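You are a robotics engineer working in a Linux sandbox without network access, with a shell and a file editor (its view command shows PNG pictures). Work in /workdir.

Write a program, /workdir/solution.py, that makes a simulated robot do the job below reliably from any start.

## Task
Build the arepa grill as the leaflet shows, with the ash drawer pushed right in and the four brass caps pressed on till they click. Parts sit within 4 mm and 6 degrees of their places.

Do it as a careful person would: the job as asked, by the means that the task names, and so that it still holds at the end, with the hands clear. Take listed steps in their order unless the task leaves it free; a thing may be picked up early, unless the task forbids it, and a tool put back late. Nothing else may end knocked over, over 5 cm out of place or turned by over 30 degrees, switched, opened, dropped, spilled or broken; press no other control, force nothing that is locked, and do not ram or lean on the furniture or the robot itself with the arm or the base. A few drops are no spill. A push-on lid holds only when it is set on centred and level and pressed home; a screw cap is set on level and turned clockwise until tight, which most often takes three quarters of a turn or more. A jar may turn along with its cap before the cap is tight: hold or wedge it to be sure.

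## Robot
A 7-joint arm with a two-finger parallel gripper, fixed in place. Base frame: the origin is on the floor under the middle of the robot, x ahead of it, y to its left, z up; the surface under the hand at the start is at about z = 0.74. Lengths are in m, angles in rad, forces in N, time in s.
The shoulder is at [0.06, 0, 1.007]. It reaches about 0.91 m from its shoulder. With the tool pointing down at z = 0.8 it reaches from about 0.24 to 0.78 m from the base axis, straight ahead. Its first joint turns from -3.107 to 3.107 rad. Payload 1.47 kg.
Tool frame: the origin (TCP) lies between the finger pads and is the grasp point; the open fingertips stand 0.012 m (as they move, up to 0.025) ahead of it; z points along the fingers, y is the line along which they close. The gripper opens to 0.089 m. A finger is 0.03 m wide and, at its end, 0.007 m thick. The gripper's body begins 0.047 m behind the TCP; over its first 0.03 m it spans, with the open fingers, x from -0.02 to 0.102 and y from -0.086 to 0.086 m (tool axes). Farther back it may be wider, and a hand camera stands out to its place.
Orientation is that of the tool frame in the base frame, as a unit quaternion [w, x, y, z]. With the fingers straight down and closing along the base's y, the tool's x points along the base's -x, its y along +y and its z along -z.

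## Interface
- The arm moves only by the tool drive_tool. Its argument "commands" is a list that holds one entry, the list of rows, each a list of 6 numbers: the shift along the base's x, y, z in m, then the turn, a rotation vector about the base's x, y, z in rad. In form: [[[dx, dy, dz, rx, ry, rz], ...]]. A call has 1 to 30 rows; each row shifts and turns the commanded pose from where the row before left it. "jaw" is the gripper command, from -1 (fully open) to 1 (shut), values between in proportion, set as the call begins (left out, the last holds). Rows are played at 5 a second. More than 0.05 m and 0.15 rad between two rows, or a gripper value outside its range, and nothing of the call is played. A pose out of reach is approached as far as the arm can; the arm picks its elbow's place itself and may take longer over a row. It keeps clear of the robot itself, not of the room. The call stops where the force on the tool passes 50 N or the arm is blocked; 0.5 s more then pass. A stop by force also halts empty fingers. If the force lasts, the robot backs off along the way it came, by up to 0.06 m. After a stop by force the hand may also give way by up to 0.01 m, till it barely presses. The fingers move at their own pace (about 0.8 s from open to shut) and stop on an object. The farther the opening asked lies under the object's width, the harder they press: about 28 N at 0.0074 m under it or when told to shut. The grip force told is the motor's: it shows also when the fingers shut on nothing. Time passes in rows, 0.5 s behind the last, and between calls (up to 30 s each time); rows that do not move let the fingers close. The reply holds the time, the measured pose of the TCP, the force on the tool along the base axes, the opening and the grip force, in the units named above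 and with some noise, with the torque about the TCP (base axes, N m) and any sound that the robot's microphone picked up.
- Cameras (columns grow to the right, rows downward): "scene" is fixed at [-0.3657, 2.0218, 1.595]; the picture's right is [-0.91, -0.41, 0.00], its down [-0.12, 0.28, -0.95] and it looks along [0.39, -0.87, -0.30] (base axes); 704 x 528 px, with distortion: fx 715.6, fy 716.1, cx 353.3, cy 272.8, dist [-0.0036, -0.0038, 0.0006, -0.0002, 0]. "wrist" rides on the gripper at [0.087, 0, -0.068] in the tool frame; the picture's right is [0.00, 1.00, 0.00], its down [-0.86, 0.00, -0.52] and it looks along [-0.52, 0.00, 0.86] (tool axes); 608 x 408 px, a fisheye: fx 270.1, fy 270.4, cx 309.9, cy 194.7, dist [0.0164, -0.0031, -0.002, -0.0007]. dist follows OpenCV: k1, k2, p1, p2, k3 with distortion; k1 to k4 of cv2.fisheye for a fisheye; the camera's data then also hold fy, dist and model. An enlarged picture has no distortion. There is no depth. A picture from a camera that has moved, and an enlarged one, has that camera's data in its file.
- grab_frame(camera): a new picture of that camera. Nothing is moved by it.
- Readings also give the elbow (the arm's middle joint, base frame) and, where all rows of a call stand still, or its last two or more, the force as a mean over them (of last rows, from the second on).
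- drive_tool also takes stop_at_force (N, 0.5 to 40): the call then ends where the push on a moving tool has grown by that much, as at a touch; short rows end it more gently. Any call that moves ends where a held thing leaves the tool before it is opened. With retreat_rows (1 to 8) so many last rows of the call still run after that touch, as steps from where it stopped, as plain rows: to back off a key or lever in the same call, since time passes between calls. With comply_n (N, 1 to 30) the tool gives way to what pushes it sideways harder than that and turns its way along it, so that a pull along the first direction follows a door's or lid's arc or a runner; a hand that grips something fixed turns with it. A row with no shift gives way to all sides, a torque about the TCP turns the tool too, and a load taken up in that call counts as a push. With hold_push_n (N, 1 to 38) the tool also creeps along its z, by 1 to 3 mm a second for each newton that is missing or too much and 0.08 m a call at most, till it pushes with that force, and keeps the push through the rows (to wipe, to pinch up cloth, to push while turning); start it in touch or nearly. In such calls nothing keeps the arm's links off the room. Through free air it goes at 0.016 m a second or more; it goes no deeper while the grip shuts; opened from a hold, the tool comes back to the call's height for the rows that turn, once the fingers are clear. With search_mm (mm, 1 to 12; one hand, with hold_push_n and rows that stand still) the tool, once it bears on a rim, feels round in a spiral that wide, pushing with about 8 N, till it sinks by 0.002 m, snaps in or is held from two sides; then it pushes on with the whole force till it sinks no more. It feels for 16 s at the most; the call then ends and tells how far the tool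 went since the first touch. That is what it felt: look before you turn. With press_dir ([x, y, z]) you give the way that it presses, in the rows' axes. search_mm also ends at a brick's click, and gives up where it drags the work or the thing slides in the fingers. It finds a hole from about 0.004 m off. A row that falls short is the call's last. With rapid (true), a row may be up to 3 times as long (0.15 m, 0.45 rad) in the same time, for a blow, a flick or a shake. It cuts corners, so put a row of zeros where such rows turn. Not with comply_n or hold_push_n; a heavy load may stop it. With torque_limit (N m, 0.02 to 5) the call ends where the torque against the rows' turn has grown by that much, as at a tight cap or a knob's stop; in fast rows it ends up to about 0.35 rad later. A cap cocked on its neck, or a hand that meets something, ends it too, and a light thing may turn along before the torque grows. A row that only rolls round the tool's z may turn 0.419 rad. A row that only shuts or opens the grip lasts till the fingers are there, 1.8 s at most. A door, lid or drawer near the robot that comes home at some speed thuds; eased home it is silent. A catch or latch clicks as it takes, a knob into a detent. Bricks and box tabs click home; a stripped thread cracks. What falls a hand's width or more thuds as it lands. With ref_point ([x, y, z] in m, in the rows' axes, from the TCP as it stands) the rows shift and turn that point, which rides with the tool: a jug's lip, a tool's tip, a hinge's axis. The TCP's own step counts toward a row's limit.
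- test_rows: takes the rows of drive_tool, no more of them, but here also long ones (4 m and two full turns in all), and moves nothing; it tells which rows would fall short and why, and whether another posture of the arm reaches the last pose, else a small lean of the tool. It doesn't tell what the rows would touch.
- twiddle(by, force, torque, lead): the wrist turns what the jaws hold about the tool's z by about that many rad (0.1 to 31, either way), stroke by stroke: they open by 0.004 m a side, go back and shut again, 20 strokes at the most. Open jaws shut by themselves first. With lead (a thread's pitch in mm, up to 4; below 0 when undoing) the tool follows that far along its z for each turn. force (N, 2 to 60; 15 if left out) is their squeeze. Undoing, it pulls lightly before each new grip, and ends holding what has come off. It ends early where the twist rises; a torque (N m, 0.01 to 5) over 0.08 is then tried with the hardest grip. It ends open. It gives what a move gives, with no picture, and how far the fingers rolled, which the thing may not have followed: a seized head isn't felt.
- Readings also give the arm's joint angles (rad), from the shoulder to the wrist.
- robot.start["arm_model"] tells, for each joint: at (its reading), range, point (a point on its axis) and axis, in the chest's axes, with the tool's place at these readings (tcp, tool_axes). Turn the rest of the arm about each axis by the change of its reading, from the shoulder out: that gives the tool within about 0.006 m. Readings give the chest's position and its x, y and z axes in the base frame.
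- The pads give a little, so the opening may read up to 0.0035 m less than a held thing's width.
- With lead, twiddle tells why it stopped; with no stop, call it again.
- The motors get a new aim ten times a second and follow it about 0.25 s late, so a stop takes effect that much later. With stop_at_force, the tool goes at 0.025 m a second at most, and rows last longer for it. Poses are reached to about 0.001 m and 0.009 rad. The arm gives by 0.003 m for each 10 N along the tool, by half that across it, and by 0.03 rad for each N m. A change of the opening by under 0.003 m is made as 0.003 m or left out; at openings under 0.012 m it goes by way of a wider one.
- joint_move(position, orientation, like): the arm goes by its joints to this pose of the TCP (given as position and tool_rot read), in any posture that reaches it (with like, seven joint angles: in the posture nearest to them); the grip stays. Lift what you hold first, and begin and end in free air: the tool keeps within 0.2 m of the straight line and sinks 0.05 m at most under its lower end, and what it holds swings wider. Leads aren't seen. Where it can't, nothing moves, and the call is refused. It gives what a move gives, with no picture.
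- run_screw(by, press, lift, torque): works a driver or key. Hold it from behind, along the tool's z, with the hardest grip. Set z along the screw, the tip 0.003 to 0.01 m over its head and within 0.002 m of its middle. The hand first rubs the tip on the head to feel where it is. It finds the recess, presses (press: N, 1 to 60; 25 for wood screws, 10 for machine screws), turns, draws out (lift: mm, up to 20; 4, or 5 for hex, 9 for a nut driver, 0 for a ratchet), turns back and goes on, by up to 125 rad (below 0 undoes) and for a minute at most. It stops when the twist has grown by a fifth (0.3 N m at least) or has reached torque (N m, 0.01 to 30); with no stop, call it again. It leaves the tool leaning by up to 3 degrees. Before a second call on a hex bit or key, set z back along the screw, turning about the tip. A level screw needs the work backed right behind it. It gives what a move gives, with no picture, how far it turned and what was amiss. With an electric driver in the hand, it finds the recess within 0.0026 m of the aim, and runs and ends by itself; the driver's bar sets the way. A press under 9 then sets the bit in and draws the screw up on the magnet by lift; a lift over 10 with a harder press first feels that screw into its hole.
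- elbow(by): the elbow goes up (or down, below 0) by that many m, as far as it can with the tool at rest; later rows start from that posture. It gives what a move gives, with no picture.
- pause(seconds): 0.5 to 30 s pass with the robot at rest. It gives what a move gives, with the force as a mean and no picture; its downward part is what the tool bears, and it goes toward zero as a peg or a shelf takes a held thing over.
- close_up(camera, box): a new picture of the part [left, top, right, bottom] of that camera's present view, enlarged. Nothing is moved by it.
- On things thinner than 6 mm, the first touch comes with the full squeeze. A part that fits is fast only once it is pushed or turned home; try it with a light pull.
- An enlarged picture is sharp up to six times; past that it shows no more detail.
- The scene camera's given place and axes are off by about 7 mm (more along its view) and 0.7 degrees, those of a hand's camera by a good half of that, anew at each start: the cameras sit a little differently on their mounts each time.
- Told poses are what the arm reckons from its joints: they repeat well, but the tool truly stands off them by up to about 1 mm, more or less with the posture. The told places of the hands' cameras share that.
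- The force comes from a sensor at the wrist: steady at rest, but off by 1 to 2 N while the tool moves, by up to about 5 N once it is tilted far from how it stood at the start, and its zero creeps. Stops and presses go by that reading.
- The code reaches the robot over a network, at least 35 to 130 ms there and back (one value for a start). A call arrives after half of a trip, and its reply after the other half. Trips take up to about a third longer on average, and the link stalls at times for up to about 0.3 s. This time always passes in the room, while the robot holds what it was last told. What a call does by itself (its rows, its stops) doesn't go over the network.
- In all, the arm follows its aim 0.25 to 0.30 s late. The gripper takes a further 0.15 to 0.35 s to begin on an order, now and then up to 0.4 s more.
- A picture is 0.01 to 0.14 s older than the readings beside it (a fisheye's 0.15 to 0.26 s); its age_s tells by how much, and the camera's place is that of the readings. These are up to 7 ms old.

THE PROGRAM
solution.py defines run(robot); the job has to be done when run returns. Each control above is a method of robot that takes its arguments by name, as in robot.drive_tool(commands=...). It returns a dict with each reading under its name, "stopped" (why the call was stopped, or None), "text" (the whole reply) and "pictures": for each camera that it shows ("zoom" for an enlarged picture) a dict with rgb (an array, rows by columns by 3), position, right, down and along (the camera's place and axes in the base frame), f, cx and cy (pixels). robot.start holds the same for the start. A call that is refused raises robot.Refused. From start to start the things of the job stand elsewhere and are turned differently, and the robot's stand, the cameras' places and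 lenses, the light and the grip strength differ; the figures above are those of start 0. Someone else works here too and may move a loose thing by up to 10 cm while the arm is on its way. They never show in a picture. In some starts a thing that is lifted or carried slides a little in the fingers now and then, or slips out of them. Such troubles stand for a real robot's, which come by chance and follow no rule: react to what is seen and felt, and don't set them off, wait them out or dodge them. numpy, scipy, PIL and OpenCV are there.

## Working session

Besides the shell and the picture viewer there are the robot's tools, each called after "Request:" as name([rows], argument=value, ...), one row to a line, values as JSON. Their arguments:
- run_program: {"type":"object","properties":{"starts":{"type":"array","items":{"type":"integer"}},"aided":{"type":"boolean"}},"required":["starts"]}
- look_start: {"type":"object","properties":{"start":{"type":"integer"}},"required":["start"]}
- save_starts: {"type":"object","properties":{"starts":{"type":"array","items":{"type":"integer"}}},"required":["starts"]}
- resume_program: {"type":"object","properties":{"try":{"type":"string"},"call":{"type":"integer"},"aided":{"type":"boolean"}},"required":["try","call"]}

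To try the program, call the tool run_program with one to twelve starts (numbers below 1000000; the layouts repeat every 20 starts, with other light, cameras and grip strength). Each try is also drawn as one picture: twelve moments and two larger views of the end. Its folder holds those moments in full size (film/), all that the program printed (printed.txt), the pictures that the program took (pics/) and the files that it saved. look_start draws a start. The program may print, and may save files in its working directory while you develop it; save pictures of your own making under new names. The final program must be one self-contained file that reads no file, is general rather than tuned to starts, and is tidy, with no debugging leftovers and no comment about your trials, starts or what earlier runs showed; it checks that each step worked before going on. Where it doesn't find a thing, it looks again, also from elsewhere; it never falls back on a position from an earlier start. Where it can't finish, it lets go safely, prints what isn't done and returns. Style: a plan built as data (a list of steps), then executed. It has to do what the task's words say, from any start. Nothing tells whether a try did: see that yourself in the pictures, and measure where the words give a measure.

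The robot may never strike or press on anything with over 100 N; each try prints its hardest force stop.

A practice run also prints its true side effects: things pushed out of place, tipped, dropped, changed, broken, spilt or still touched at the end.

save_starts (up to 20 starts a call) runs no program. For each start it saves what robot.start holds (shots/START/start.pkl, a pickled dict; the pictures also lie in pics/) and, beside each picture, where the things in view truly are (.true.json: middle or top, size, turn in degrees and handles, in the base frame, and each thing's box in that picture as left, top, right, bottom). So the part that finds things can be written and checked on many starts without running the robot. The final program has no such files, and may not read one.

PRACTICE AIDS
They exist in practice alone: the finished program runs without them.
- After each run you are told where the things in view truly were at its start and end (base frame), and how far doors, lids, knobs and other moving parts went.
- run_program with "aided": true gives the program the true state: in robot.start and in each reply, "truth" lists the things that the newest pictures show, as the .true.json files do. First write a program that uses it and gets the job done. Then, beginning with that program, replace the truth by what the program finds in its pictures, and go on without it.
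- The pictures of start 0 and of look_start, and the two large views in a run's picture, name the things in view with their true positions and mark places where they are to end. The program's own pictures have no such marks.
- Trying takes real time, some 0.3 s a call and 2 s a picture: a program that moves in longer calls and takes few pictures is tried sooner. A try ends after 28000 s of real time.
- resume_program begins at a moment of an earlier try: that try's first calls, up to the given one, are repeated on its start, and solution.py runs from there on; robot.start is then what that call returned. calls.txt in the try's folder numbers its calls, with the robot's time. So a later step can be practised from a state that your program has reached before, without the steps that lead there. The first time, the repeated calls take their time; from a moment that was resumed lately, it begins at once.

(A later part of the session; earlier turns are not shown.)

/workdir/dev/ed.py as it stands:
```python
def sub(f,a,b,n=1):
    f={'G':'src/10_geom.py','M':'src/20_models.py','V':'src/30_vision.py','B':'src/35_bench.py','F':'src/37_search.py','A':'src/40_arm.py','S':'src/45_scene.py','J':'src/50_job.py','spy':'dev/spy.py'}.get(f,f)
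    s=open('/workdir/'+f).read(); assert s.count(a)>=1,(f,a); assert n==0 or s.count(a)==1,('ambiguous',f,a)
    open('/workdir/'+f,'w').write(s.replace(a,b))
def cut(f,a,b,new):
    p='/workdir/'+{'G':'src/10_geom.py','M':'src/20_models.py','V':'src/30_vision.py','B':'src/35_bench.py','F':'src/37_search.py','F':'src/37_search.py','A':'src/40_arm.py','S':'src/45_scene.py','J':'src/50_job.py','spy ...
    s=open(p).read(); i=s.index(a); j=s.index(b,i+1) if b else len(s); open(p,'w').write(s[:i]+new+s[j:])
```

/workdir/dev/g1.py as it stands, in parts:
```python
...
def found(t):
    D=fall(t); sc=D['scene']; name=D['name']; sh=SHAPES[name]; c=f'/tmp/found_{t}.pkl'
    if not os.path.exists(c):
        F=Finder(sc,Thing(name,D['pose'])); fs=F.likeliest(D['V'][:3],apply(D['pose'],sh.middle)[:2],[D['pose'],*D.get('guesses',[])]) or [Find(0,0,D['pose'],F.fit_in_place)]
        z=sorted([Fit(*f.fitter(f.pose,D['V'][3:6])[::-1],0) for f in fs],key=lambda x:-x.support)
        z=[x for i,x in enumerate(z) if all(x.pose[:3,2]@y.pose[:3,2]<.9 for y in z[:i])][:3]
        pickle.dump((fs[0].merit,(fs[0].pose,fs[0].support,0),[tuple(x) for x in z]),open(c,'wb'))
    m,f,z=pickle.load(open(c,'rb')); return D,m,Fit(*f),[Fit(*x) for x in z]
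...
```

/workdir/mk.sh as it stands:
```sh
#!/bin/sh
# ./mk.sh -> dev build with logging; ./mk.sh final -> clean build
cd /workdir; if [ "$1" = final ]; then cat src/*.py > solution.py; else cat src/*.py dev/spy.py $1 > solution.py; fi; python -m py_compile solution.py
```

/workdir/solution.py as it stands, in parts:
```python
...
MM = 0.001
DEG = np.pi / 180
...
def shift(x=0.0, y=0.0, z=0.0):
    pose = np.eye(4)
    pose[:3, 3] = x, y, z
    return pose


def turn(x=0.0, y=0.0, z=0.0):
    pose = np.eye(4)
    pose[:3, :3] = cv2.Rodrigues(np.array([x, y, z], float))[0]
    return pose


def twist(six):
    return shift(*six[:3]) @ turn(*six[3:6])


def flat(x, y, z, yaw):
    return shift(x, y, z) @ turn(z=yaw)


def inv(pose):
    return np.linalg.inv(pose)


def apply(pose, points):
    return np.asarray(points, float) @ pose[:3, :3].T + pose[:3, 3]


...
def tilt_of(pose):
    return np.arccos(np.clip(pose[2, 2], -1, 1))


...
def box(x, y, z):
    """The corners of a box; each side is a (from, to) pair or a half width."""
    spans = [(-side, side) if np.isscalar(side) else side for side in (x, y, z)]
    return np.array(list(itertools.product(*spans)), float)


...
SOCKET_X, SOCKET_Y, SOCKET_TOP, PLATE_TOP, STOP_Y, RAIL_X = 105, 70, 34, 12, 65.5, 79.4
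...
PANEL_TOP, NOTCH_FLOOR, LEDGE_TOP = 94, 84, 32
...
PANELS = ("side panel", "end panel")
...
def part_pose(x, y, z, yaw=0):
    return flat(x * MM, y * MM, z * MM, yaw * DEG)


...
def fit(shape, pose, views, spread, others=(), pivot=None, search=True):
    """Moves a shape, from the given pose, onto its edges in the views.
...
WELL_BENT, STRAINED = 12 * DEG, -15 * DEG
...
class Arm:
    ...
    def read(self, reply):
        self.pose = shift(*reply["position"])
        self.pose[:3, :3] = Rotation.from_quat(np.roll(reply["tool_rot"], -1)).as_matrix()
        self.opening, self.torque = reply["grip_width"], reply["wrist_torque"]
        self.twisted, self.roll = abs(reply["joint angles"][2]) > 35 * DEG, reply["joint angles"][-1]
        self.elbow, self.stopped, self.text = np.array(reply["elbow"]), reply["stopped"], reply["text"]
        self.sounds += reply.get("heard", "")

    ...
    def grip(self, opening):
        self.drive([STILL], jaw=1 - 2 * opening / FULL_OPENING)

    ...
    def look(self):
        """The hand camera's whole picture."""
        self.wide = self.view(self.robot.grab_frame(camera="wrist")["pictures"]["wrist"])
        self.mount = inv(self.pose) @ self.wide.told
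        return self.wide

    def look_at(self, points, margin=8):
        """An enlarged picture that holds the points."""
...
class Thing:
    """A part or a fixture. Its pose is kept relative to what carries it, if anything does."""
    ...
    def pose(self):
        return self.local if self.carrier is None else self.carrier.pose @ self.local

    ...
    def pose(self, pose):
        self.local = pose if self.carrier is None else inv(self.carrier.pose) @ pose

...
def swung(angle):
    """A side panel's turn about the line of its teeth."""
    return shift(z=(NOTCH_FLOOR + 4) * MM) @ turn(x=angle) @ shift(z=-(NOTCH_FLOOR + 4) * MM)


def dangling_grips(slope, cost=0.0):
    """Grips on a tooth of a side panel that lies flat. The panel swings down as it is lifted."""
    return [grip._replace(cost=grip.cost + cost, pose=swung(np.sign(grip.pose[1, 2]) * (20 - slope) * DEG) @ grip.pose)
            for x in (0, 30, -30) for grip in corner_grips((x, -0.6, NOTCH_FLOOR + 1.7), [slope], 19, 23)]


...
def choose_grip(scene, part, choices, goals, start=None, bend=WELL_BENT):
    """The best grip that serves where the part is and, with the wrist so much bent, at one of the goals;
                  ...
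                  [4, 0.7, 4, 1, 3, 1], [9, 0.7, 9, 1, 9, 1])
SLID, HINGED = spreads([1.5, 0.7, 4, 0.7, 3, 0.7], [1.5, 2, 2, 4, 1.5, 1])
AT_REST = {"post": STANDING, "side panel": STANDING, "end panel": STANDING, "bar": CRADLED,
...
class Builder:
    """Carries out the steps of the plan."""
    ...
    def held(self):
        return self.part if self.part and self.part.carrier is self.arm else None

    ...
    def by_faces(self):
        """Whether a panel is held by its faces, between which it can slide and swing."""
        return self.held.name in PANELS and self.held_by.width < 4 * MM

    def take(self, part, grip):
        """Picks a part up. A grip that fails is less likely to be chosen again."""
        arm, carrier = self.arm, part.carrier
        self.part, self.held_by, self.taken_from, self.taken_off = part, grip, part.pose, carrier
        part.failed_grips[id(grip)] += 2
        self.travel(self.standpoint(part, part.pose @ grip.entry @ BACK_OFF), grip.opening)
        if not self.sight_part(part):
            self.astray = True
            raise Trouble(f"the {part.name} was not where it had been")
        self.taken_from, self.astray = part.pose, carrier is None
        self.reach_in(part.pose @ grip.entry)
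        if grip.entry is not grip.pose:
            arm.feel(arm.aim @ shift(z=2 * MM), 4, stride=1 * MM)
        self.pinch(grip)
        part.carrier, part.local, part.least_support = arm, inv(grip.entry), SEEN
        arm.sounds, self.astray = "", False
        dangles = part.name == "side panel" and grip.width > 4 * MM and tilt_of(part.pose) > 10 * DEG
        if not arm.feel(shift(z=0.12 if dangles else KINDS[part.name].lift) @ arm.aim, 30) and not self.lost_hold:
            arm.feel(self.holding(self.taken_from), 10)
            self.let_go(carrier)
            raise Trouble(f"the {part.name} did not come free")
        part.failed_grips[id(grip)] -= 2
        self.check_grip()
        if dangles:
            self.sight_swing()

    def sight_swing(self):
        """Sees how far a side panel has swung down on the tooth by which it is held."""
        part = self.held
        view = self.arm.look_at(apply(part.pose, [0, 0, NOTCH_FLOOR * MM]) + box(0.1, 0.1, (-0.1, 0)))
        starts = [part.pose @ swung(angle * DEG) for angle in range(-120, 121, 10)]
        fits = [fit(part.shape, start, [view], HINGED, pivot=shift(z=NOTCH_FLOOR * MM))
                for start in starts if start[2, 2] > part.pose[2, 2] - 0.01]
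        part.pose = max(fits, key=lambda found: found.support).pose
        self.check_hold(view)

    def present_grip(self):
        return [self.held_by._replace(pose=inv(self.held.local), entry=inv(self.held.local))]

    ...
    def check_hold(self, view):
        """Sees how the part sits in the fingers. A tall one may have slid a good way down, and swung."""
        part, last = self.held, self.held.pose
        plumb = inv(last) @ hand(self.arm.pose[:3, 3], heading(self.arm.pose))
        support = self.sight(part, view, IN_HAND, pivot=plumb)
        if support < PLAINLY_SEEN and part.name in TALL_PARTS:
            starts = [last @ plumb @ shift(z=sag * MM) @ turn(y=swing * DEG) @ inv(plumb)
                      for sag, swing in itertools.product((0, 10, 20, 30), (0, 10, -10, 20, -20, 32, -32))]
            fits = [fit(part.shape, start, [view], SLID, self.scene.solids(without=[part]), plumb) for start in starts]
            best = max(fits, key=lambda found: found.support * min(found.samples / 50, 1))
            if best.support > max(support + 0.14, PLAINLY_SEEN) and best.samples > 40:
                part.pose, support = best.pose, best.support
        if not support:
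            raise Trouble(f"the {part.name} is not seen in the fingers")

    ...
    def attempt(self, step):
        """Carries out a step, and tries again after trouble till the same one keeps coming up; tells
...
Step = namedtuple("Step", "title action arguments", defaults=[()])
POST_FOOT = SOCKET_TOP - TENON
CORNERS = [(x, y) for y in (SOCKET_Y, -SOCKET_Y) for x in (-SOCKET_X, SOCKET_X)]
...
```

View /workdir/pics/m.png

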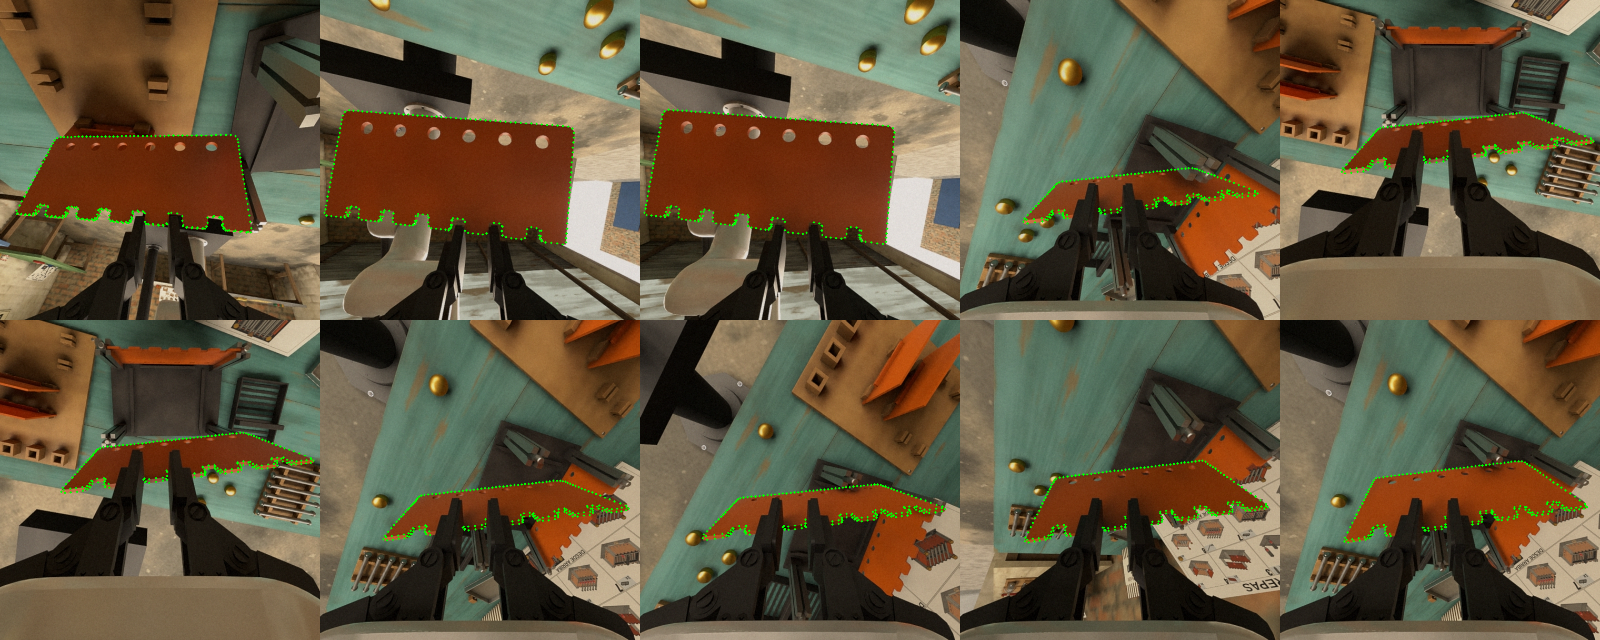

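```bash
cd /workdir && cp -r src data/src_035 && python - <<'E'
exec(open('/workdir/dev/ed.py').read())
sub('J',"[1.5, 2, 2, 4, 1.5, 1])","[1, 2, 2, 4, 4, 4])")
sub('J','''        return self.held.name in PANELS and self.held_by.width < 4 * MM
''','''        return self.held.name in PANELS and self.held_by.width < 4 * MM

    @property
    def by_tooth(self):
        """Whether a side panel is held by one of its teeth, on which it can swing and hang askew."""
        return self.held.name == "side panel" and not self.by_faces
''')
sub('J','''dangles = part.name == "side panel" and grip.width > 4 * MM and tilt_of(part.pose) > 10 * DEG''','''dangles = self.by_tooth and tilt_of(part.pose) > 10 * DEG''')
cut('J','''    def sight_swing(self):''','''    def present_grip(self):''','''    def swings(self, view, pose):
        """Fits of a side panel that may have swung on its tooth from a pose."""
        tooth = shift(self.held_by.entry[0, 3], 0, NOTCH_FLOOR * MM)
        starts = [pose @ swung(angle * DEG) for angle in range(-120, 121, 10)]
        return [fit(self.held.shape, start, [view], HINGED, pivot=tooth)
                for start in starts if start[2, 2] > min(pose[2, 2], 0.8) - 0.01]

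    def sight_swing(self):
        """Sees how far a side panel has swung down on the tooth by which it is held."""
        part = self.held
        view = self.arm.look_at(apply(part.pose, [0, 0, NOTCH_FLOOR * MM]) + box(0.1, 0.1, (-0.1, 0)))
        part.pose = max(self.swings(view, part.pose), key=lambda found: found.support).pose
        self.check_hold(view)

''')
sub('J','''            best = max(fits, key=lambda found: found.support * min(found.samples / 50, 1))
''','''            fits += self.swings(view, last) if self.by_tooth else []
            best = max(fits, key=lambda found: found.support * min(found.samples / 50, 1))
''')
E
diff -r data/src_035 src | head -60
cat > dev/h10.py <<'E'

def run(robot):
    if 'wrist' not in robot.start.get('pictures',{}): robot.start=dict(robot.start,pictures=robot.grab_frame(camera='wrist')['pictures'])
    b=Builder(robot); sc=b.scene; arm=b.arm; arm.look()
    arm.mount_error=twist(np.array([2.5,0.9,4.8,0,0.6,-0.6])*np.repeat([MM,DEG],3))
    b.base=Thing('base',flat(0.578,-0.081,0.74,-76*DEG)); sc.things=[b.base]
    for x,y in CORNERS: sc.things.append(Thing('post',b.base.pose@part_pose(x,y,POST_FOOT),b.base))
    sc.things.append(Thing('side panel',b.base.pose@part_pose(0,SOCKET_Y,SOCKET_TOP),b.base)); b.fitted=sc.things[1:]
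    g=dangling_grips(90)[5]; b.part=Thing('side panel',arm.pose@inv(g.entry),arm); sc.things.append(b.part); b.held_by=g; b.taken_from=shift(z=-0.12)@b.part.pose
    b.sight_swing(); print('tilt',tilt_of(b.part.pose)/DEG)
    seat=part_pose(0,-SOCKET_Y,SOCKET_TOP)
    choice=choose_grip(sc,b.part,b.present_grip(),[b.base.pose@seat@turn(z=a) for a in (0,np.pi)],bend=STRAINED); print('choice',bool(choice))
    b.seat=inv(b.base.pose)@choice[1]
    print(b.attempt(Step('side panel 2',Builder.mount,('side panel',seat,Builder.lower_in,None))))
E
cat src/*.py dev/h10.py > solution.py && python -m py_compile solution.py
```

```text
diff -r data/src_035/50_job.py src/50_job.py
22c22
< SLID, HINGED = spreads([1.5, 0.7, 4, 0.7, 3, 0.7], [1.5, 2, 2, 4, 1.5, 1])
---
> SLID, HINGED = spreads([1.5, 0.7, 4, 0.7, 3, 0.7], [1, 2, 2, 4, 4, 4])
320a321,325
>     @property
>     def by_tooth(self):
>         """Whether a side panel is held by one of its teeth, on which it can swing and hang askew."""
>         return self.held.name == "side panel" and not self.by_faces
> 
337c342
<         dangles = part.name == "side panel" and grip.width > 4 * MM and tilt_of(part.pose) > 10 * DEG
---
>         dangles = self.by_tooth and tilt_of(part.pose) > 10 * DEG
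346a352,358
>     def swings(self, view, pose):
>         """Fits of a side panel that may have swung on its tooth from a pose."""
>         tooth = shift(self.held_by.entry[0, 3], 0, NOTCH_FLOOR * MM)
>         starts = [pose @ swung(angle * DEG) for angle in range(-120, 121, 10)]
>         return [fit(self.held.shape, start, [view], HINGED, pivot=tooth)
>                 for start in starts if start[2, 2] > min(pose[2, 2], 0.8) - 0.01]
> 
351,354c363
<         starts = [part.pose @ swung(angle * DEG) for angle in range(-120, 121, 10)]
<         fits = [fit(part.shape, start, [view], HINGED, pivot=shift(z=NOTCH_FLOOR * MM))
<                 for start in starts if start[2, 2] > part.pose[2, 2] - 0.01]
<         part.pose = max(fits, key=lambda found: found.support).pose
---
>         part.pose = max(self.swings(view, part.pose), key=lambda found: found.support).pose
380a390
>             fits += self.swings(view, last) if self.by_tooth else []
```

Request:
resume_program(try="036_start314", call=344)

```text
start 314: the program ran to its end; ended at 758 s after 14 calls; force stops 0; side effects: none; picture: runs/038_start314/film.png
truly, at the start (base frame, m): grill base middle [0.53, -0.059, 0.757], turned -89.0 degrees; grooved corner post middle [0.385, 0.29, 0.813], turned -90.0 degrees; grooved corner post middle [0.385, 0.236, 0.813], turned -90.0 degrees; grooved corner post middle [0.385, 0.182, 0.813], turned -90.0 degrees; grooved corner post middle [0.385, 0.128, 0.813], turned -90.0 degrees; notched side panel middle [0.639, 0.215, 0.797], turned -90.0 degrees; ledged end panel middle [0.534, 0.215, 0.797], turned -90.0 degrees; notched side panel middle [0.589, 0.215, 0.797], turned -90.0 degrees; ledged end panel middle [0.481, 0.215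, 0.797], turned -90.0 degrees; ash drawer middle [0.757, -0.491, 0.749], turned -21.0 degrees; charcoal grate middle [0.571, -0.301, 0.762], turned 7.0 degrees; grill bar middle [0.349, -0.468, 0.765], turned 0.0 degrees; grill bar middle [0.377, -0.468, 0.765], turned 0.0 degrees; grill bar middle [0.403, -0.468, 0.765], turned 0.0 degrees; grill bar middle [0.431, -0.468, 0.765], turned 0.0 degrees; grill bar middle [0.459, -0.468, 0.765], turned 0.0 degrees
truly, at the end (base frame, m): grill base middle [0.578, -0.081, 0.757], turned -76.0 degrees; grooved corner post middle [0.535, -0.199, 0.815], turned -76.0 degrees; grooved corner post middle [0.485, 0.004, 0.815], turned -76.0 degrees; grooved corner post middle [0.671, -0.166, 0.815], turned -76.0 degrees; grooved corner post middle [0.621, 0.038, 0.815], turned -76.0 degrees; notched side panel middle [0.646, -0.065, 0.821], turned 104.0 degrees; ledged end panel middle [0.533, 0.215, 0.797], turned -90.0 degrees; notched side panel middle [0.51, -0.098, 0.821], turned 103.0 degrees; ledged end panel middle [0.481, 0.215, 0.797], turned -90.0 degrees; ash drawer middle [0.757, -0.491, 0.749], turned -21.0 degrees; charcoal grate middle [0.571, -0.301, 0.762], turned 7.0 degrees; grill bar middle [0.349, -0.468, 0.765], turned 0.0 degrees; grill bar middle [0.377, -0.468, 0.765], turned 0.0 degrees; grill bar middle [0.403, -0.468, 0.765], turned 0.0 degrees; grill bar middle [0.431, -0.468, 0.765], turned 0.0 degrees; grill bar middle [0.459, -0.468, 0.765], turned 0.0 degrees
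tilt 17.58737321920112
choice True
True
```

```bash
cd /workdir; cat dev/h7.py; cat dev/hs.sh; ./mk.sh dev/h7.py
```

```text
# ---- harness: lets go of panels on the way (real recovery follows); misplaces others to try square_up
_H={'done':set(),'rng':None,'err':0}
_travel0=Builder.travel
def _travel(b,goal,opening=None):
    part=b.held; arm=b.arm
    if _H['rng'] is None: _H['rng']=np.random.default_rng(int(arm.robot.start['pictures']['wrist']['rgb'].astype(np.int64).sum()))
    rng=_H['rng']
    if part and 'panel' in part.name and id(part) not in _H['done']:
        _H['done'].add(id(part))
        if rng.random()<.5:
            arm.lift_elbow(); rows=arm.rows_through([*b.crossing(goal),goal],.9); k=int(rng.uniform(0,1)*min(len(rows),22))
            if k>2: arm.drive(rows[:k-2])
            arm.drive(rows[max(k-2,0):k+1]+[STILL]*3,jaw=1-2*(b.held_by.width+.005)/FULL_OPENING); arm.aim=arm.pose
            print(f"  HARNESS drop {part.name} row {k}/{len(rows)} at {_f(part.middle()-[0,0,b.scene.height],d=0)}")
            arm.grip(0); raise Trouble('harness drop')
        elif rng.random()<.4: _H['err']=rng.choice([-1,1])*.008; print('  HARNESS error',_H['err'])
    return _travel0(b,goal,opening)
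Builder.travel=_travel
_line0=Builder.line_up
def _line(b,seat,out,height):
    _line0(b,seat,out,height)
    if _H['err']: b.held.local=b.held.local@shift(x=_H['err']); _H['err']=0
Builder.line_up=_line
PLAN=PLAN[:11]
for d in /workdir/runs/$1_*; do echo "${d##*start}: $(grep -h "HARNESS grip\|overhang\|^[a-z].* of [0-9]:\|square up\|HUNT\|shove" $d/printed.txt | sed 's/  */ /g; s/HARNESS grip off/H/; s/overhang c[0-9]* \(-*[0-9]*\).*/o\1/; s/.*has slid.*/SLID/; s/.*not go down/JAM/; s/square up/sq/; s/HUNT.*/HUNT/; s/shove.*/shove/; s/.* of [0-9]: the//; s/\(side\|end\) panel/P/' | tr '\n' ';' | cut -c1-700)"; done
```

```bash
cd /workdir && sed -i '/HARNESS error/d' dev/h7.py && ./mk.sh dev/h7.py && tail -5 solution.py
```

```text
def _line(b,seat,out,height):
    _line0(b,seat,out,height)
    if _H['err']: b.held.local=b.held.local@shift(x=_H['err']); _H['err']=0
Builder.line_up=_line
PLAN=PLAN[:11]
```

Request:
run_program(starts=[340,341,342,343,344,345,346,347,348,349,350,351])

```text
start 340: the program ran to its end; ended at 616 s after 314 calls; force stops 0; side effects: none; picture: runs/039_start340/film.png
truly, at the start (base frame, m): grill base middle [0.522, 0.043, 0.757], turned -161.0 degrees; grooved corner post middle [0.435, 0.39, 0.813], turned -90.0 degrees; grooved corner post middle [0.435, 0.336, 0.813], turned -90.0 degrees; grooved corner post middle [0.435, 0.282, 0.813], turned -90.0 degrees; grooved corner post middle [0.435, 0.228, 0.813], turned -90.0 degrees; notched side panel middle [0.689, 0.315, 0.797], turned -90.0 degrees; ledged end panel middle [0.584, 0.315, 0.797], turned -90.0 degrees; notched side panel middle [0.639, 0.315, 0.797], turned -90.0 degrees; ledged end panel middle [0.531, 0.315, 0.797], turned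 -90.0 degrees; ash drawer middle [0.724, -0.5, 0.749], turned 17.0 degrees; charcoal grate middle [0.643, -0.213, 0.762], turned 1.0 degrees; grill bar middle [0.399, -0.368, 0.765], turned 0.0 degrees; grill bar middle [0.427, -0.368, 0.765], turned 0.0 degrees; grill bar middle [0.453, -0.368, 0.765], turned 0.0 degrees; grill bar middle [0.481, -0.368, 0.765], turned 0.0 degrees; grill bar middle [0.509, -0.368, 0.765], turned 0.0 degrees
truly, at the end (base frame, m): grill base middle [0.573, 0.018, 0.757], turned -62.0 degrees; grooved corner post middle [0.56, -0.108, 0.815], turned -152.0 degrees; grooved corner post middle [0.462, 0.078, 0.815], turned -62.0 degrees; grooved corner post middle [0.684, -0.042, 0.815], turned -62.0 degrees; grooved corner post middle [0.586, 0.144, 0.815], turned -62.0 degrees; notched side panel middle [0.512, -0.015, 0.821], turned 118.0 degrees; ledged end panel middle [0.622, -0.076, 0.821], turned -152.0 degrees; notched side panel middle [0.635, 0.05, 0.821], turned 118.0 degrees; ledged end panel middle [0.524, 0.112, 0.821], turned -152.0 degrees; ash drawer middle [0.724, -0.5, 0.749], turned 17.0 degrees; charcoal grate middle [0.643, -0.213, 0.762], turned 1.0 degrees; grill bar middle [0.399, -0.368, 0.765], turned 0.0 degrees; grill bar middle [0.427, -0.368, 0.765], turned 0.0 degrees; grill bar middle [0.453, -0.368, 0.765], turned 0.0 degrees; grill bar middle [0.481, -0.368, 0.765], turned 0.0 degrees; grill bar middle [0.509, -0.368, 0.765], turned 0.0 degrees
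                                                                                                                                                                                                                                                                                                                                                                                                                                                                                                                                                                                                                                                                                                                                                                                                                                                                                                                                                                                                                                                                                                                                                                                                                                                                                                                                                                                                                                                                                                                                                                                                                                                                                                                                                                                                                                                                                                                                                                                                                                                                                                                                                                                                                                                                                                                                                                                                                                                                                                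                                                                 END c314 t616 cpu55 real701 rss461

start 341: the program ran to its end; ended at 2724 s after 951 calls; force stops 0; side effects: none; picture: runs/039_start341/film.png
truly, at the start (base frame, m): grill base middle [0.617, -0.081, 0.757], turned 103.0 degrees; grooved corner post middle [0.485, 0.29, 0.813], turned -90.0 degrees; grooved corner post middle [0.485, 0.236, 0.813], turned -90.0 degrees; grooved corner post middle [0.485, 0.182, 0.813], turned -90.0 degrees; grooved corner post middle [0.485, 0.128, 0.813], turned -90.0 degrees; notched side panel middle [0.739, 0.215, 0.797], turned -90.0 degrees; ledged end panel middle [0.634, 0.215, 0.797], turned -90.0 degrees; notched side panel middle [0.689, 0.215, 0.797], turned -90.0 degrees; ledged end panel middle [0.581, 0.215, 0.797], turned -90.0 degrees; ash drawer middle [0.747, -0.527, 0.749], turned 50.0 degrees; charcoal grate middle [0.691, -0.304, 0.762], turned 0.0 degrees; grill bar middle [0.449, -0.468, 0.765], turned 0.0 degrees; grill bar middle [0.477, -0.468, 0.765], turned 0.0 degrees; grill bar middle [0.503, -0.468, 0.765], turned 0.0 degrees; grill bar middle [0.531, -0.468, 0.765], turned 0.0 degrees; grill bar middle [0.559, -0.468, 0.765], turned 0.0 degrees
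truly, at the end (base frame, m): grill base middle [0.572, -0.077, 0.757], turned -70.0 degrees; grooved corner post middle [0.542, -0.2, 0.815], turned -70.0 degrees; grooved corner post middle [0.469, -0.002, 0.815], turned -70.0 degrees; grooved corner post middle [0.674, -0.151, 0.815], turned -70.0 degrees; grooved corner post middle [0.601, 0.046, 0.815], turned -70.0 degrees; notched side panel middle [0.505, -0.102, 0.821], turned 110.0 degrees; ledged end panel middle [0.49, 0.452, 0.748], turned 77.0 degrees; notched side panel middle [0.638, -0.053, 0.821], turned 110.0 degrees; ledged end panel middle [0.535, 0.022, 0.821], turned -160.0 degrees; ash drawer middle [0.747, -0.527, 0.749], turned 50.0 degrees; charcoal grate middle [0.711, -0.309, 0.762], turned 29.0 degrees; grill bar middle [0.449, -0.468, 0.765], turned 0.0 degrees; grill bar middle [0.477, -0.468, 0.765], turned 0.0 degrees; grill bar middle [0.503, -0.468, 0.765], turned 0.0 degrees; grill bar middle [0.531, -0.468, 0.765], turned 0.0 degrees; grill bar middle [0.559, -0.468, 0.765], turned 0.0 degrees
                                                                                                                                                                                                                                                                                                                                                                                                                                                                                                                                                                                                                                                                                                                                                                                                                                                                                                                                                                                                                                                                                                                                                                                                                                                                                                                                                 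                                                                                                                                                                                                                                                                                                                                                                                                                                                                                                                                                                                                                                                                                                                                                                                                                                                                                                                                                                                                                                                                                                                                                                                                            END c951 t2724 cpu1350 real3587 rss457

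start 342: the program ran to its end; ended at 1526 s after 661 calls; force stops 0; side effects: none; picture: runs/039_start342/film.png
truly, at the start (base frame, m): grill base middle [0.606, -0.088, 0.757], turned 91.0 degrees; grooved corner post middle [0.385, 0.29, 0.813], turned -90.0 degrees; grooved corner post middle [0.385, 0.236, 0.813], turned -90.0 degrees; grooved corner post middle [0.385, 0.182, 0.813], turned -90.0 degrees; grooved corner post middle [0.385, 0.128, 0.813], turned -90.0 degrees; notched side panel middle [0.639, 0.215, 0.797], turned -90.0 degrees; ledged end panel middle [0.534, 0.215, 0.797], turned -90.0 degrees; notched side panel middle [0.589, 0.215, 0.797], turned -90.0 degrees; ledged end panel middle [0.481, 0.215, 0.797], turned -90.0 degrees; ash drawer middle [0.67, -0.539, 0.749], turned -152.0 degrees; charcoal grate middle [0.584, -0.309, 0.762], turned 1.0 degrees; grill bar middle [0.349, -0.468, 0.765], turned 0.0 degrees; grill bar middle [0.377, -0.468, 0.765], turned 0.0 degrees; grill bar middle [0.403, -0.468, 0.765], turned 0.0 degrees; grill bar middle [0.431, -0.468, 0.765], turned 0.0 degrees; grill bar middle [0.459, -0.468, 0.765], turned 0.0 degrees
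truly, at the end (base frame, m): grill base middle [0.565, -0.081, 0.757], turned -70.0 degrees; grooved corner post middle [0.536, -0.204, 0.815], turned -69.0 degrees; grooved corner post middle [0.462, -0.007, 0.815], turned -69.0 degrees; grooved corner post middle [0.667, -0.155, 0.815], turned -70.0 degrees; grooved corner post middle [0.594, 0.042, 0.815], turned -70.0 degrees; notched side panel middle [0.63, -0.056, 0.821], turned 111.0 degrees; ledged end panel middle [0.601, -0.179, 0.821], turned 21.0 degrees; notched side panel middle [0.499, -0.106, 0.821], turned 111.0 degrees; ledged end panel middle [0.529, 0.018, 0.821], turned -160.0 degrees; ash drawer middle [0.67, -0.539, 0.749], turned -152.0 degrees; charcoal grate middle [0.584, -0.31, 0.762], turned 1.0 degrees; grill bar middle [0.349, -0.468, 0.765], turned 0.0 degrees; grill bar middle [0.377, -0.468, 0.765], turned 0.0 degrees; grill bar middle [0.403, -0.468, 0.765], turned 0.0 degrees; grill bar middle [0.431, -0.468, 0.765], turned 0.0 degrees; grill bar middle [0.459, -0.468, 0.765], turned 0.0 degrees
                                                                                                                                                                                                                                                                                                                                                                                                                                                                                                                                                                                                                                                                                                                                                                                                                                                                                                                                                                                                                                                                                                                                                                                                                                                                                                                                               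                                                                                                                                                                                                                                                                                                                                                                                                                                                                                                                                                                                                                                                                                                                                                                                                                                                                                                                                                                                                                                                                                                                                                                                                               END c661 t1526 cpu336 real1856 rss462

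start 343: the program ran to its end; ended at 857 s after 394 calls; force stops 0; side effects: none; picture: runs/039_start343/film.png
truly, at the start (base frame, m): grill base middle [0.566, -0.021, 0.757], turned -153.0 degrees; grooved corner post middle [0.435, 0.34, 0.813], turned -90.0 degrees; grooved corner post middle [0.435, 0.286, 0.813], turned -90.0 degrees; grooved corner post middle [0.435, 0.232, 0.813], turned -90.0 degrees; grooved corner post middle [0.435, 0.178, 0.813], turned -90.0 degrees; notched side panel middle [0.689, 0.265, 0.797], turned -90.0 degrees; ledged end panel middle [0.584, 0.265, 0.797], turned -90.0 degrees; notched side panel middle [0.639, 0.265, 0.797], turned -90.0 degrees; ledged end panel middle [0.531, 0.265, 0.797], turned -90.0 degrees; ash drawer middle [0.804, -0.43, 0.749], turned -100.0 degrees; charcoal grate middle [0.637, -0.248, 0.762], turned -8.0 degrees; grill bar middle [0.399, -0.418, 0.765], turned 0.0 degrees; grill bar middle [0.427, -0.418, 0.765], turned 0.0 degrees; grill bar middle [0.453, -0.418, 0.765], turned 0.0 degrees; grill bar middle [0.481, -0.418, 0.765], turned 0.0 degrees; grill bar middle [0.509, -0.418, 0.765], turned 0.0 degrees
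truly, at the end (base frame, m): grill base middle [0.578, -0.038, 0.757], turned -73.0 degrees; grooved corner post middle [0.543, -0.159, 0.815], turned -73.0 degrees; grooved corner post middle [0.479, 0.041, 0.815], turned -73.0 degrees; grooved corner post middle [0.676, -0.118, 0.815], turned -74.0 degrees; grooved corner post middle [0.613, 0.083, 0.815], turned -72.0 degrees; notched side panel middle [0.511, -0.058, 0.821], turned 108.0 degrees; ledged end panel middle [0.609, -0.138, 0.821], turned 17.0 degrees; notched side panel middle [0.645, -0.018, 0.821], turned 108.0 degrees; ledged end panel middle [0.546, 0.062, 0.821], turned -163.0 degrees; ash drawer middle [0.804, -0.43, 0.749], turned -100.0 degrees; charcoal grate middle [0.67, -0.251, 0.762], turned 22.0 degrees; grill bar middle [0.399, -0.418, 0.765], turned 0.0 degrees; grill bar middle [0.427, -0.418, 0.765], turned 0.0 degrees; grill bar middle [0.453, -0.418, 0.765], turned 0.0 degrees; grill bar middle [0.481, -0.418, 0.765], turned 0.0 degrees; grill bar middle [0.509, -0.418, 0.765], turned 0.0 degrees
                                                                                                                                                                                                                                                                                                                                                                                                                                                                                                                                                                                                                                                                                                                                                                                                                                                                                                                                                                                                                                                                                                                                                                                                                                                                                                                                              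                                                                                                                                                                                                                                                                                                                                                                                                                                                                                                                                                                                                                                                                                                                                                                                                                                                                                                                                                                                                                                                                                                                                                                                                                 END c394 t857 cpu148 real1142 rss458

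start 344: the program ran to its end; ended at 1274 s after 543 calls; force stops 0; side effects: none; picture: runs/039_start344/film.png
truly, at the start (base frame, m): grill base middle [0.575, -0.02, 0.757], turned -86.0 degrees; grooved corner post middle [0.385, 0.34, 0.813], turned -90.0 degrees; grooved corner post middle [0.385, 0.286, 0.813], turned -90.0 degrees; grooved corner post middle [0.385, 0.232, 0.813], turned -90.0 degrees; grooved corner post middle [0.385, 0.178, 0.813], turned -90.0 degrees; notched side panel middle [0.639, 0.265, 0.797], turned -90.0 degrees; ledged end panel middle [0.534, 0.265, 0.797], turned -90.0 degrees; notched side panel middle [0.589, 0.265, 0.797], turned -90.0 degrees; ledged end panel middle [0.481, 0.265, 0.797], turned -90.0 degrees; ash drawer middle [0.679, -0.445, 0.749], turned -123.0 degrees; charcoal grate middle [0.58, -0.254, 0.762], turned 4.0 degrees; grill bar middle [0.349, -0.418, 0.765], turned 0.0 degrees; grill bar middle [0.377, -0.418, 0.765], turned 0.0 degrees; grill bar middle [0.403, -0.418, 0.765], turned 0.0 degrees; grill bar middle [0.431, -0.418, 0.765], turned 0.0 degrees; grill bar middle [0.459, -0.418, 0.765], turned 0.0 degrees
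truly, at the end (base frame, m): grill base middle [0.556, -0.025, 0.757], turned -36.0 degrees; grooved corner post middle [0.6, -0.143, 0.815], turned 144.0 degrees; grooved corner post middle [0.43, -0.02, 0.815], turned -126.0 degrees; grooved corner post middle [0.682, -0.03, 0.815], turned -126.0 degrees; grooved corner post middle [0.512, 0.093, 0.815], turned -36.0 degrees; notched side panel middle [0.597, 0.032, 0.821], turned 144.0 degrees; ledged end panel middle [0.534, 0.265, 0.797], turned -90.0 degrees; notched side panel middle [0.794, 0.31, 0.741], turned 96.0 degrees; ledged end panel middle [0.481, 0.265, 0.797], turned -90.0 degrees; ash drawer middle [0.679, -0.445, 0.749], turned -123.0 degrees; charcoal grate middle [0.45, -0.611, 0.762], turned 4.0 degrees; grill bar middle [0.349, -0.418, 0.765], turned 0.0 degrees; grill bar middle [0.377, -0.418, 0.765], turned 0.0 degrees; grill bar middle [0.403, -0.418, 0.765], turned 0.0 degrees; grill bar middle [0.431, -0.418, 0.765], turned 0.0 degrees; grill bar middle [0.459, -0.418, 0.765], turned 0.0 degrees
                                                                                                                                                                                                                                                                                                                                                                                                                                                                                                                                                                                                                                                                                                                                                                                                                                                                                                                                                                                                                                                                                                                                                                                                                                                                                                                                                     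                                                                                                                                                                                                                                                                                                                                                                                                                                                                                                                                                                                                                                                                                                                                                                                                                                                                                                                                                                                                                                                                                                                                                                                                         END c543 t1274 cpu315 real1558 rss460

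start 345: the program ran to its end; ended at 831 s after 406 calls; force stops 0; side effects: none; picture: runs/039_start345/film.png
truly, at the start (base frame, m): grill base middle [0.517, -0.074, 0.757], turned 179.0 degrees; grooved corner post middle [0.385, 0.29, 0.813], turned -90.0 degrees; grooved corner post middle [0.385, 0.236, 0.813], turned -90.0 degrees; grooved corner post middle [0.385, 0.182, 0.813], turned -90.0 degrees; grooved corner post middle [0.385, 0.128, 0.813], turned -90.0 degrees; notched side panel middle [0.639, 0.215, 0.797], turned -90.0 degrees; ledged end panel middle [0.534, 0.215, 0.797], turned -90.0 degrees; notched side panel middle [0.589, 0.215, 0.797], turned -90.0 degrees; ledged end panel middle [0.481, 0.215, 0.797], turned -90.0 degrees; ash drawer middle [0.745, -0.493, 0.749], turned 128.0 degrees; charcoal grate middle [0.59, -0.277, 0.762], turned -18.0 degrees; grill bar middle [0.349, -0.468, 0.765], turned 0.0 degrees; grill bar middle [0.377, -0.468, 0.765], turned 0.0 degrees; grill bar middle [0.403, -0.468, 0.765], turned 0.0 degrees; grill bar middle [0.431, -0.468, 0.765], turned 0.0 degrees; grill bar middle [0.459, -0.468, 0.765], turned 0.0 degrees
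truly, at the end (base frame, m): grill base middle [0.566, -0.088, 0.757], turned -77.0 degrees; grooved corner post middle [0.522, -0.206, 0.815], turned -77.0 degrees; grooved corner post middle [0.474, -0.002, 0.815], turned -76.0 degrees; grooved corner post middle [0.659, -0.174, 0.815], turned -77.0 degrees; grooved corner post middle [0.61, 0.03, 0.815], turned -77.0 degrees; notched side panel middle [0.498, -0.104, 0.821], turned 103.0 degrees; ledged end panel middle [0.59, -0.19, 0.821], turned -167.0 degrees; notched side panel middle [0.635, -0.072, 0.821], turned 103.0 degrees; ledged end panel middle [0.542, 0.015, 0.821], turned 13.0 degrees; ash drawer middle [0.745, -0.493, 0.749], turned 128.0 degrees; charcoal grate middle [0.611, -0.312, 0.762], turned 12.0 degrees; grill bar middle [0.349, -0.468, 0.765], turned 0.0 degrees; grill bar middle [0.377, -0.468, 0.765], turned 0.0 degrees; grill bar middle [0.403, -0.468, 0.765], turned 0.0 degrees; grill bar middle [0.431, -0.468, 0.765], turned 0.0 degrees; grill bar middle [0.459, -0.468, 0.765], turned 0.0 degrees
                                                                                                                                                                                                                                                                                                                                                                                                                                                                                                                                                                                                                                                                                                                                                                                                                                                                                                                                                                                                                                                                                                                                                                                                                                                                                                                                                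                                                                                                                                                                                                                                                                                                                                                                                                                                                                                                                                                                                                                                                                                                                                                                                                                                                                                                                                                                                                                                                                                                                                                                                                               END c406 t831 cpu111 real1023 rss456

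start 346: the program ran to its end; ended at 928 s after 428 calls; force stops 0; side effects: none; picture: runs/039_start346/film.png
truly, at the start (base frame, m): grill base middle [0.387, 0.029, 0.757], turned -88.0 degrees; grooved corner post middle [0.385, 0.39, 0.813], turned -90.0 degrees; grooved corner post middle [0.385, 0.336, 0.813], turned -90.0 degrees; grooved corner post middle [0.385, 0.282, 0.813], turned -90.0 degrees; grooved corner post middle [0.385, 0.228, 0.813], turned -90.0 degrees; notched side panel middle [0.639, 0.315, 0.797], turned -90.0 degrees; ledged end panel middle [0.534, 0.315, 0.797], turned -90.0 degrees; notched side panel middle [0.589, 0.315, 0.797], turned -90.0 degrees; ledged end panel middle [0.481, 0.315, 0.797], turned -90.0 degrees; ash drawer middle [0.633, -0.408, 0.749], turned -5.0 degrees; charcoal grate middle [0.623, -0.084, 0.762], turned -84.0 degrees; grill bar middle [0.349, -0.368, 0.765], turned 0.0 degrees; grill bar middle [0.377, -0.368, 0.765], turned 0.0 degrees; grill bar middle [0.403, -0.368, 0.765], turned 0.0 degrees; grill bar middle [0.431, -0.368, 0.765], turned 0.0 degrees; grill bar middle [0.459, -0.368, 0.765], turned 0.0 degrees
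truly, at the end (base frame, m): grill base middle [0.451, 0.014, 0.757], turned -49.0 degrees; grooved corner post middle [0.468, -0.111, 0.815], turned 132.0 degrees; grooved corner post middle [0.329, 0.046, 0.815], turned -139.0 degrees; grooved corner post middle [0.573, -0.019, 0.815], turned -48.0 degrees; grooved corner post middle [0.434, 0.139, 0.815], turned -49.0 degrees; notched side panel middle [0.399, -0.033, 0.821], turned 132.0 degrees; ledged end panel middle [0.521, -0.065, 0.821], turned -139.0 degrees; notched side panel middle [0.504, 0.06, 0.821], turned 131.0 degrees; ledged end panel middle [0.381, 0.092, 0.821], turned -138.0 degrees; ash drawer middle [0.633, -0.408, 0.749], turned -5.0 degrees; charcoal grate middle [0.61, -0.189, 0.762], turned -144.0 degrees; grill bar middle [0.349, -0.368, 0.765], turned 0.0 degrees; grill bar middle [0.377, -0.368, 0.765], turned 0.0 degrees; grill bar middle [0.403, -0.368, 0.765], turned 0.0 degrees; grill bar middle [0.431, -0.368, 0.765], turned 0.0 degrees; grill bar middle [0.459, -0.368, 0.765], turned 0.0 degrees
                                                                                                                                                                                                                                                                                                                                                                                                                                                                                                                                                                                                                                                                                                                                                                                                                                                                                                                                                                                                                                                                                                                                                                                                                                                                                                                                             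                                                                                                                                                                                                                                                                                                                                                                                                                                                                                                                                                                                                                                                                                                                                                                                                                                                                                                                                                                                                                                                                                                                                                                                                                  END c428 t928 cpu133 real1132 rss466

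start 347: the program ran to its end; ended at 841 s after 374 calls; force stops 0; side effects: none; picture: runs/039_start347/film.png
truly, at the start (base frame, m): grill base middle [0.612, -0.113, 0.757], turned -137.0 degrees; grooved corner post middle [0.435, 0.24, 0.813], turned -90.0 degrees; grooved corner post middle [0.435, 0.186, 0.813], turned -90.0 degrees; grooved corner post middle [0.435, 0.132, 0.813], turned -90.0 degrees; grooved corner post middle [0.435, 0.078, 0.813], turned -90.0 degrees; notched side panel middle [0.689, 0.165, 0.797], turned -90.0 degrees; ledged end panel middle [0.584, 0.165, 0.797], turned -90.0 degrees; notched side panel middle [0.639, 0.165, 0.797], turned -90.0 degrees; ledged end panel middle [0.531, 0.165, 0.797], turned -90.0 degrees; ash drawer middle [0.68, -0.571, 0.749], turned -91.0 degrees; charcoal grate middle [0.599, -0.343, 0.762], turned 1.0 degrees; grill bar middle [0.399, -0.518, 0.765], turned 0.0 degrees; grill bar middle [0.427, -0.518, 0.765], turned 0.0 degrees; grill bar middle [0.453, -0.518, 0.765], turned 0.0 degrees; grill bar middle [0.481, -0.518, 0.765], turned 0.0 degrees; grill bar middle [0.509, -0.518, 0.765], turned 0.0 degrees
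truly, at the end (base frame, m): grill base middle [0.563, -0.116, 0.757], turned -81.0 degrees; grooved corner post middle [0.511, -0.231, 0.815], turned -81.0 degrees; grooved corner post middle [0.477, -0.024, 0.815], turned -80.0 degrees; grooved corner post middle [0.649, -0.208, 0.815], turned -81.0 degrees; grooved corner post middle [0.615, -0.001, 0.815], turned -81.0 degrees; notched side panel middle [0.632, -0.104, 0.821], turned 100.0 degrees; ledged end panel middle [0.583, 0.215, 0.797], turned -90.0 degrees; notched side panel middle [0.626, 0.188, 0.786], turned -109.0 degrees; ledged end panel middle [0.531, 0.165, 0.797], turned -90.0 degrees; ash drawer middle [0.68, -0.571, 0.749], turned -91.0 degrees; charcoal grate middle [0.671, -0.369, 0.762], turned 31.0 degrees; grill bar middle [0.453, -0.518, 0.765], turned 0.0 degrees; grill bar middle [0.481, -0.518, 0.765], turned 0.0 degrees; grill bar middle [0.509, -0.518, 0.765], turned 0.0 degrees; grill bar middle [0.537, -0.518, 0.765], turned 0.0 degrees; brass post cap middle [0.382, -0.272, 0.748], turned -96.0 degrees
                                                                                                                                                                                                                                                                                                                                                                                                                                                                                                                                                                                                                                                                                                                                                                                                                                                                                                                                                                                                                                                                                                                                                                                                                                                                                                                                      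                                                                                                                                                                                                                                                                                                                                                                                                                                                                                                                                                                                                                                                                                                                                                                                                                                                                                                                                                                                                                                                                                                                                                                                                                         END c374 t841 cpu189 real1104 rss457

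start 348: the program ran to its end; ended at 1040 s after 473 calls; force stops 0; side effects: none; picture: runs/039_start348/film.png
truly, at the start (base frame, m): grill base middle [0.49, -0.055, 0.757], turned -175.0 degrees; grooved corner post middle [0.385, 0.24, 0.813], turned -90.0 degrees; grooved corner post middle [0.385, 0.186, 0.813], turned -90.0 degrees; grooved corner post middle [0.385, 0.132, 0.813], turned -90.0 degrees; grooved corner post middle [0.385, 0.078, 0.813], turned -90.0 degrees; notched side panel middle [0.639, 0.165, 0.797], turned -90.0 degrees; ledged end panel middle [0.534, 0.165, 0.797], turned -90.0 degrees; notched side panel middle [0.589, 0.165, 0.797], turned -90.0 degrees; ledged end panel middle [0.481, 0.165, 0.797], turned -90.0 degrees; ash drawer middle [0.693, -0.515, 0.749], turned -57.0 degrees; charcoal grate middle [0.575, -0.264, 0.762], turned 18.0 degrees; grill bar middle [0.349, -0.518, 0.765], turned 0.0 degrees; grill bar middle [0.377, -0.518, 0.765], turned 0.0 degrees; grill bar middle [0.403, -0.518, 0.765], turned 0.0 degrees; grill bar middle [0.431, -0.518, 0.765], turned 0.0 degrees; grill bar middle [0.459, -0.518, 0.765], turned 0.0 degrees
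truly, at the end (base frame, m): grill base middle [0.561, -0.131, 0.757], turned -81.0 degrees; grooved corner post middle [0.508, -0.246, 0.815], turned -81.0 degrees; grooved corner post middle [0.476, -0.038, 0.815], turned -81.0 degrees; grooved corner post middle [0.647, -0.224, 0.815], turned -81.0 degrees; grooved corner post middle [0.615, -0.017, 0.815], turned -81.0 degrees; notched side panel middle [0.759, 0.288, 0.741], turned -99.0 degrees; ledged end panel middle [0.533, 0.165, 0.797], turned -90.0 degrees; notched side panel middle [0.631, -0.121, 0.821], turned -81.0 degrees; ledged end panel middle [0.481, 0.165, 0.797], turned -90.0 degrees; ash drawer middle [0.693, -0.515, 0.749], turned -57.0 degrees; charcoal grate middle [0.611, -0.369, 0.762], turned 18.0 degrees; grill bar middle [0.349, -0.518, 0.765], turned 0.0 degrees; grill bar middle [0.377, -0.518, 0.765], turned 0.0 degrees; grill bar middle [0.403, -0.518, 0.765], turned 0.0 degrees; grill bar middle [0.431, -0.518, 0.765], turned 0.0 degrees; grill bar middle [0.459, -0.518, 0.765], turned 0.0 degrees
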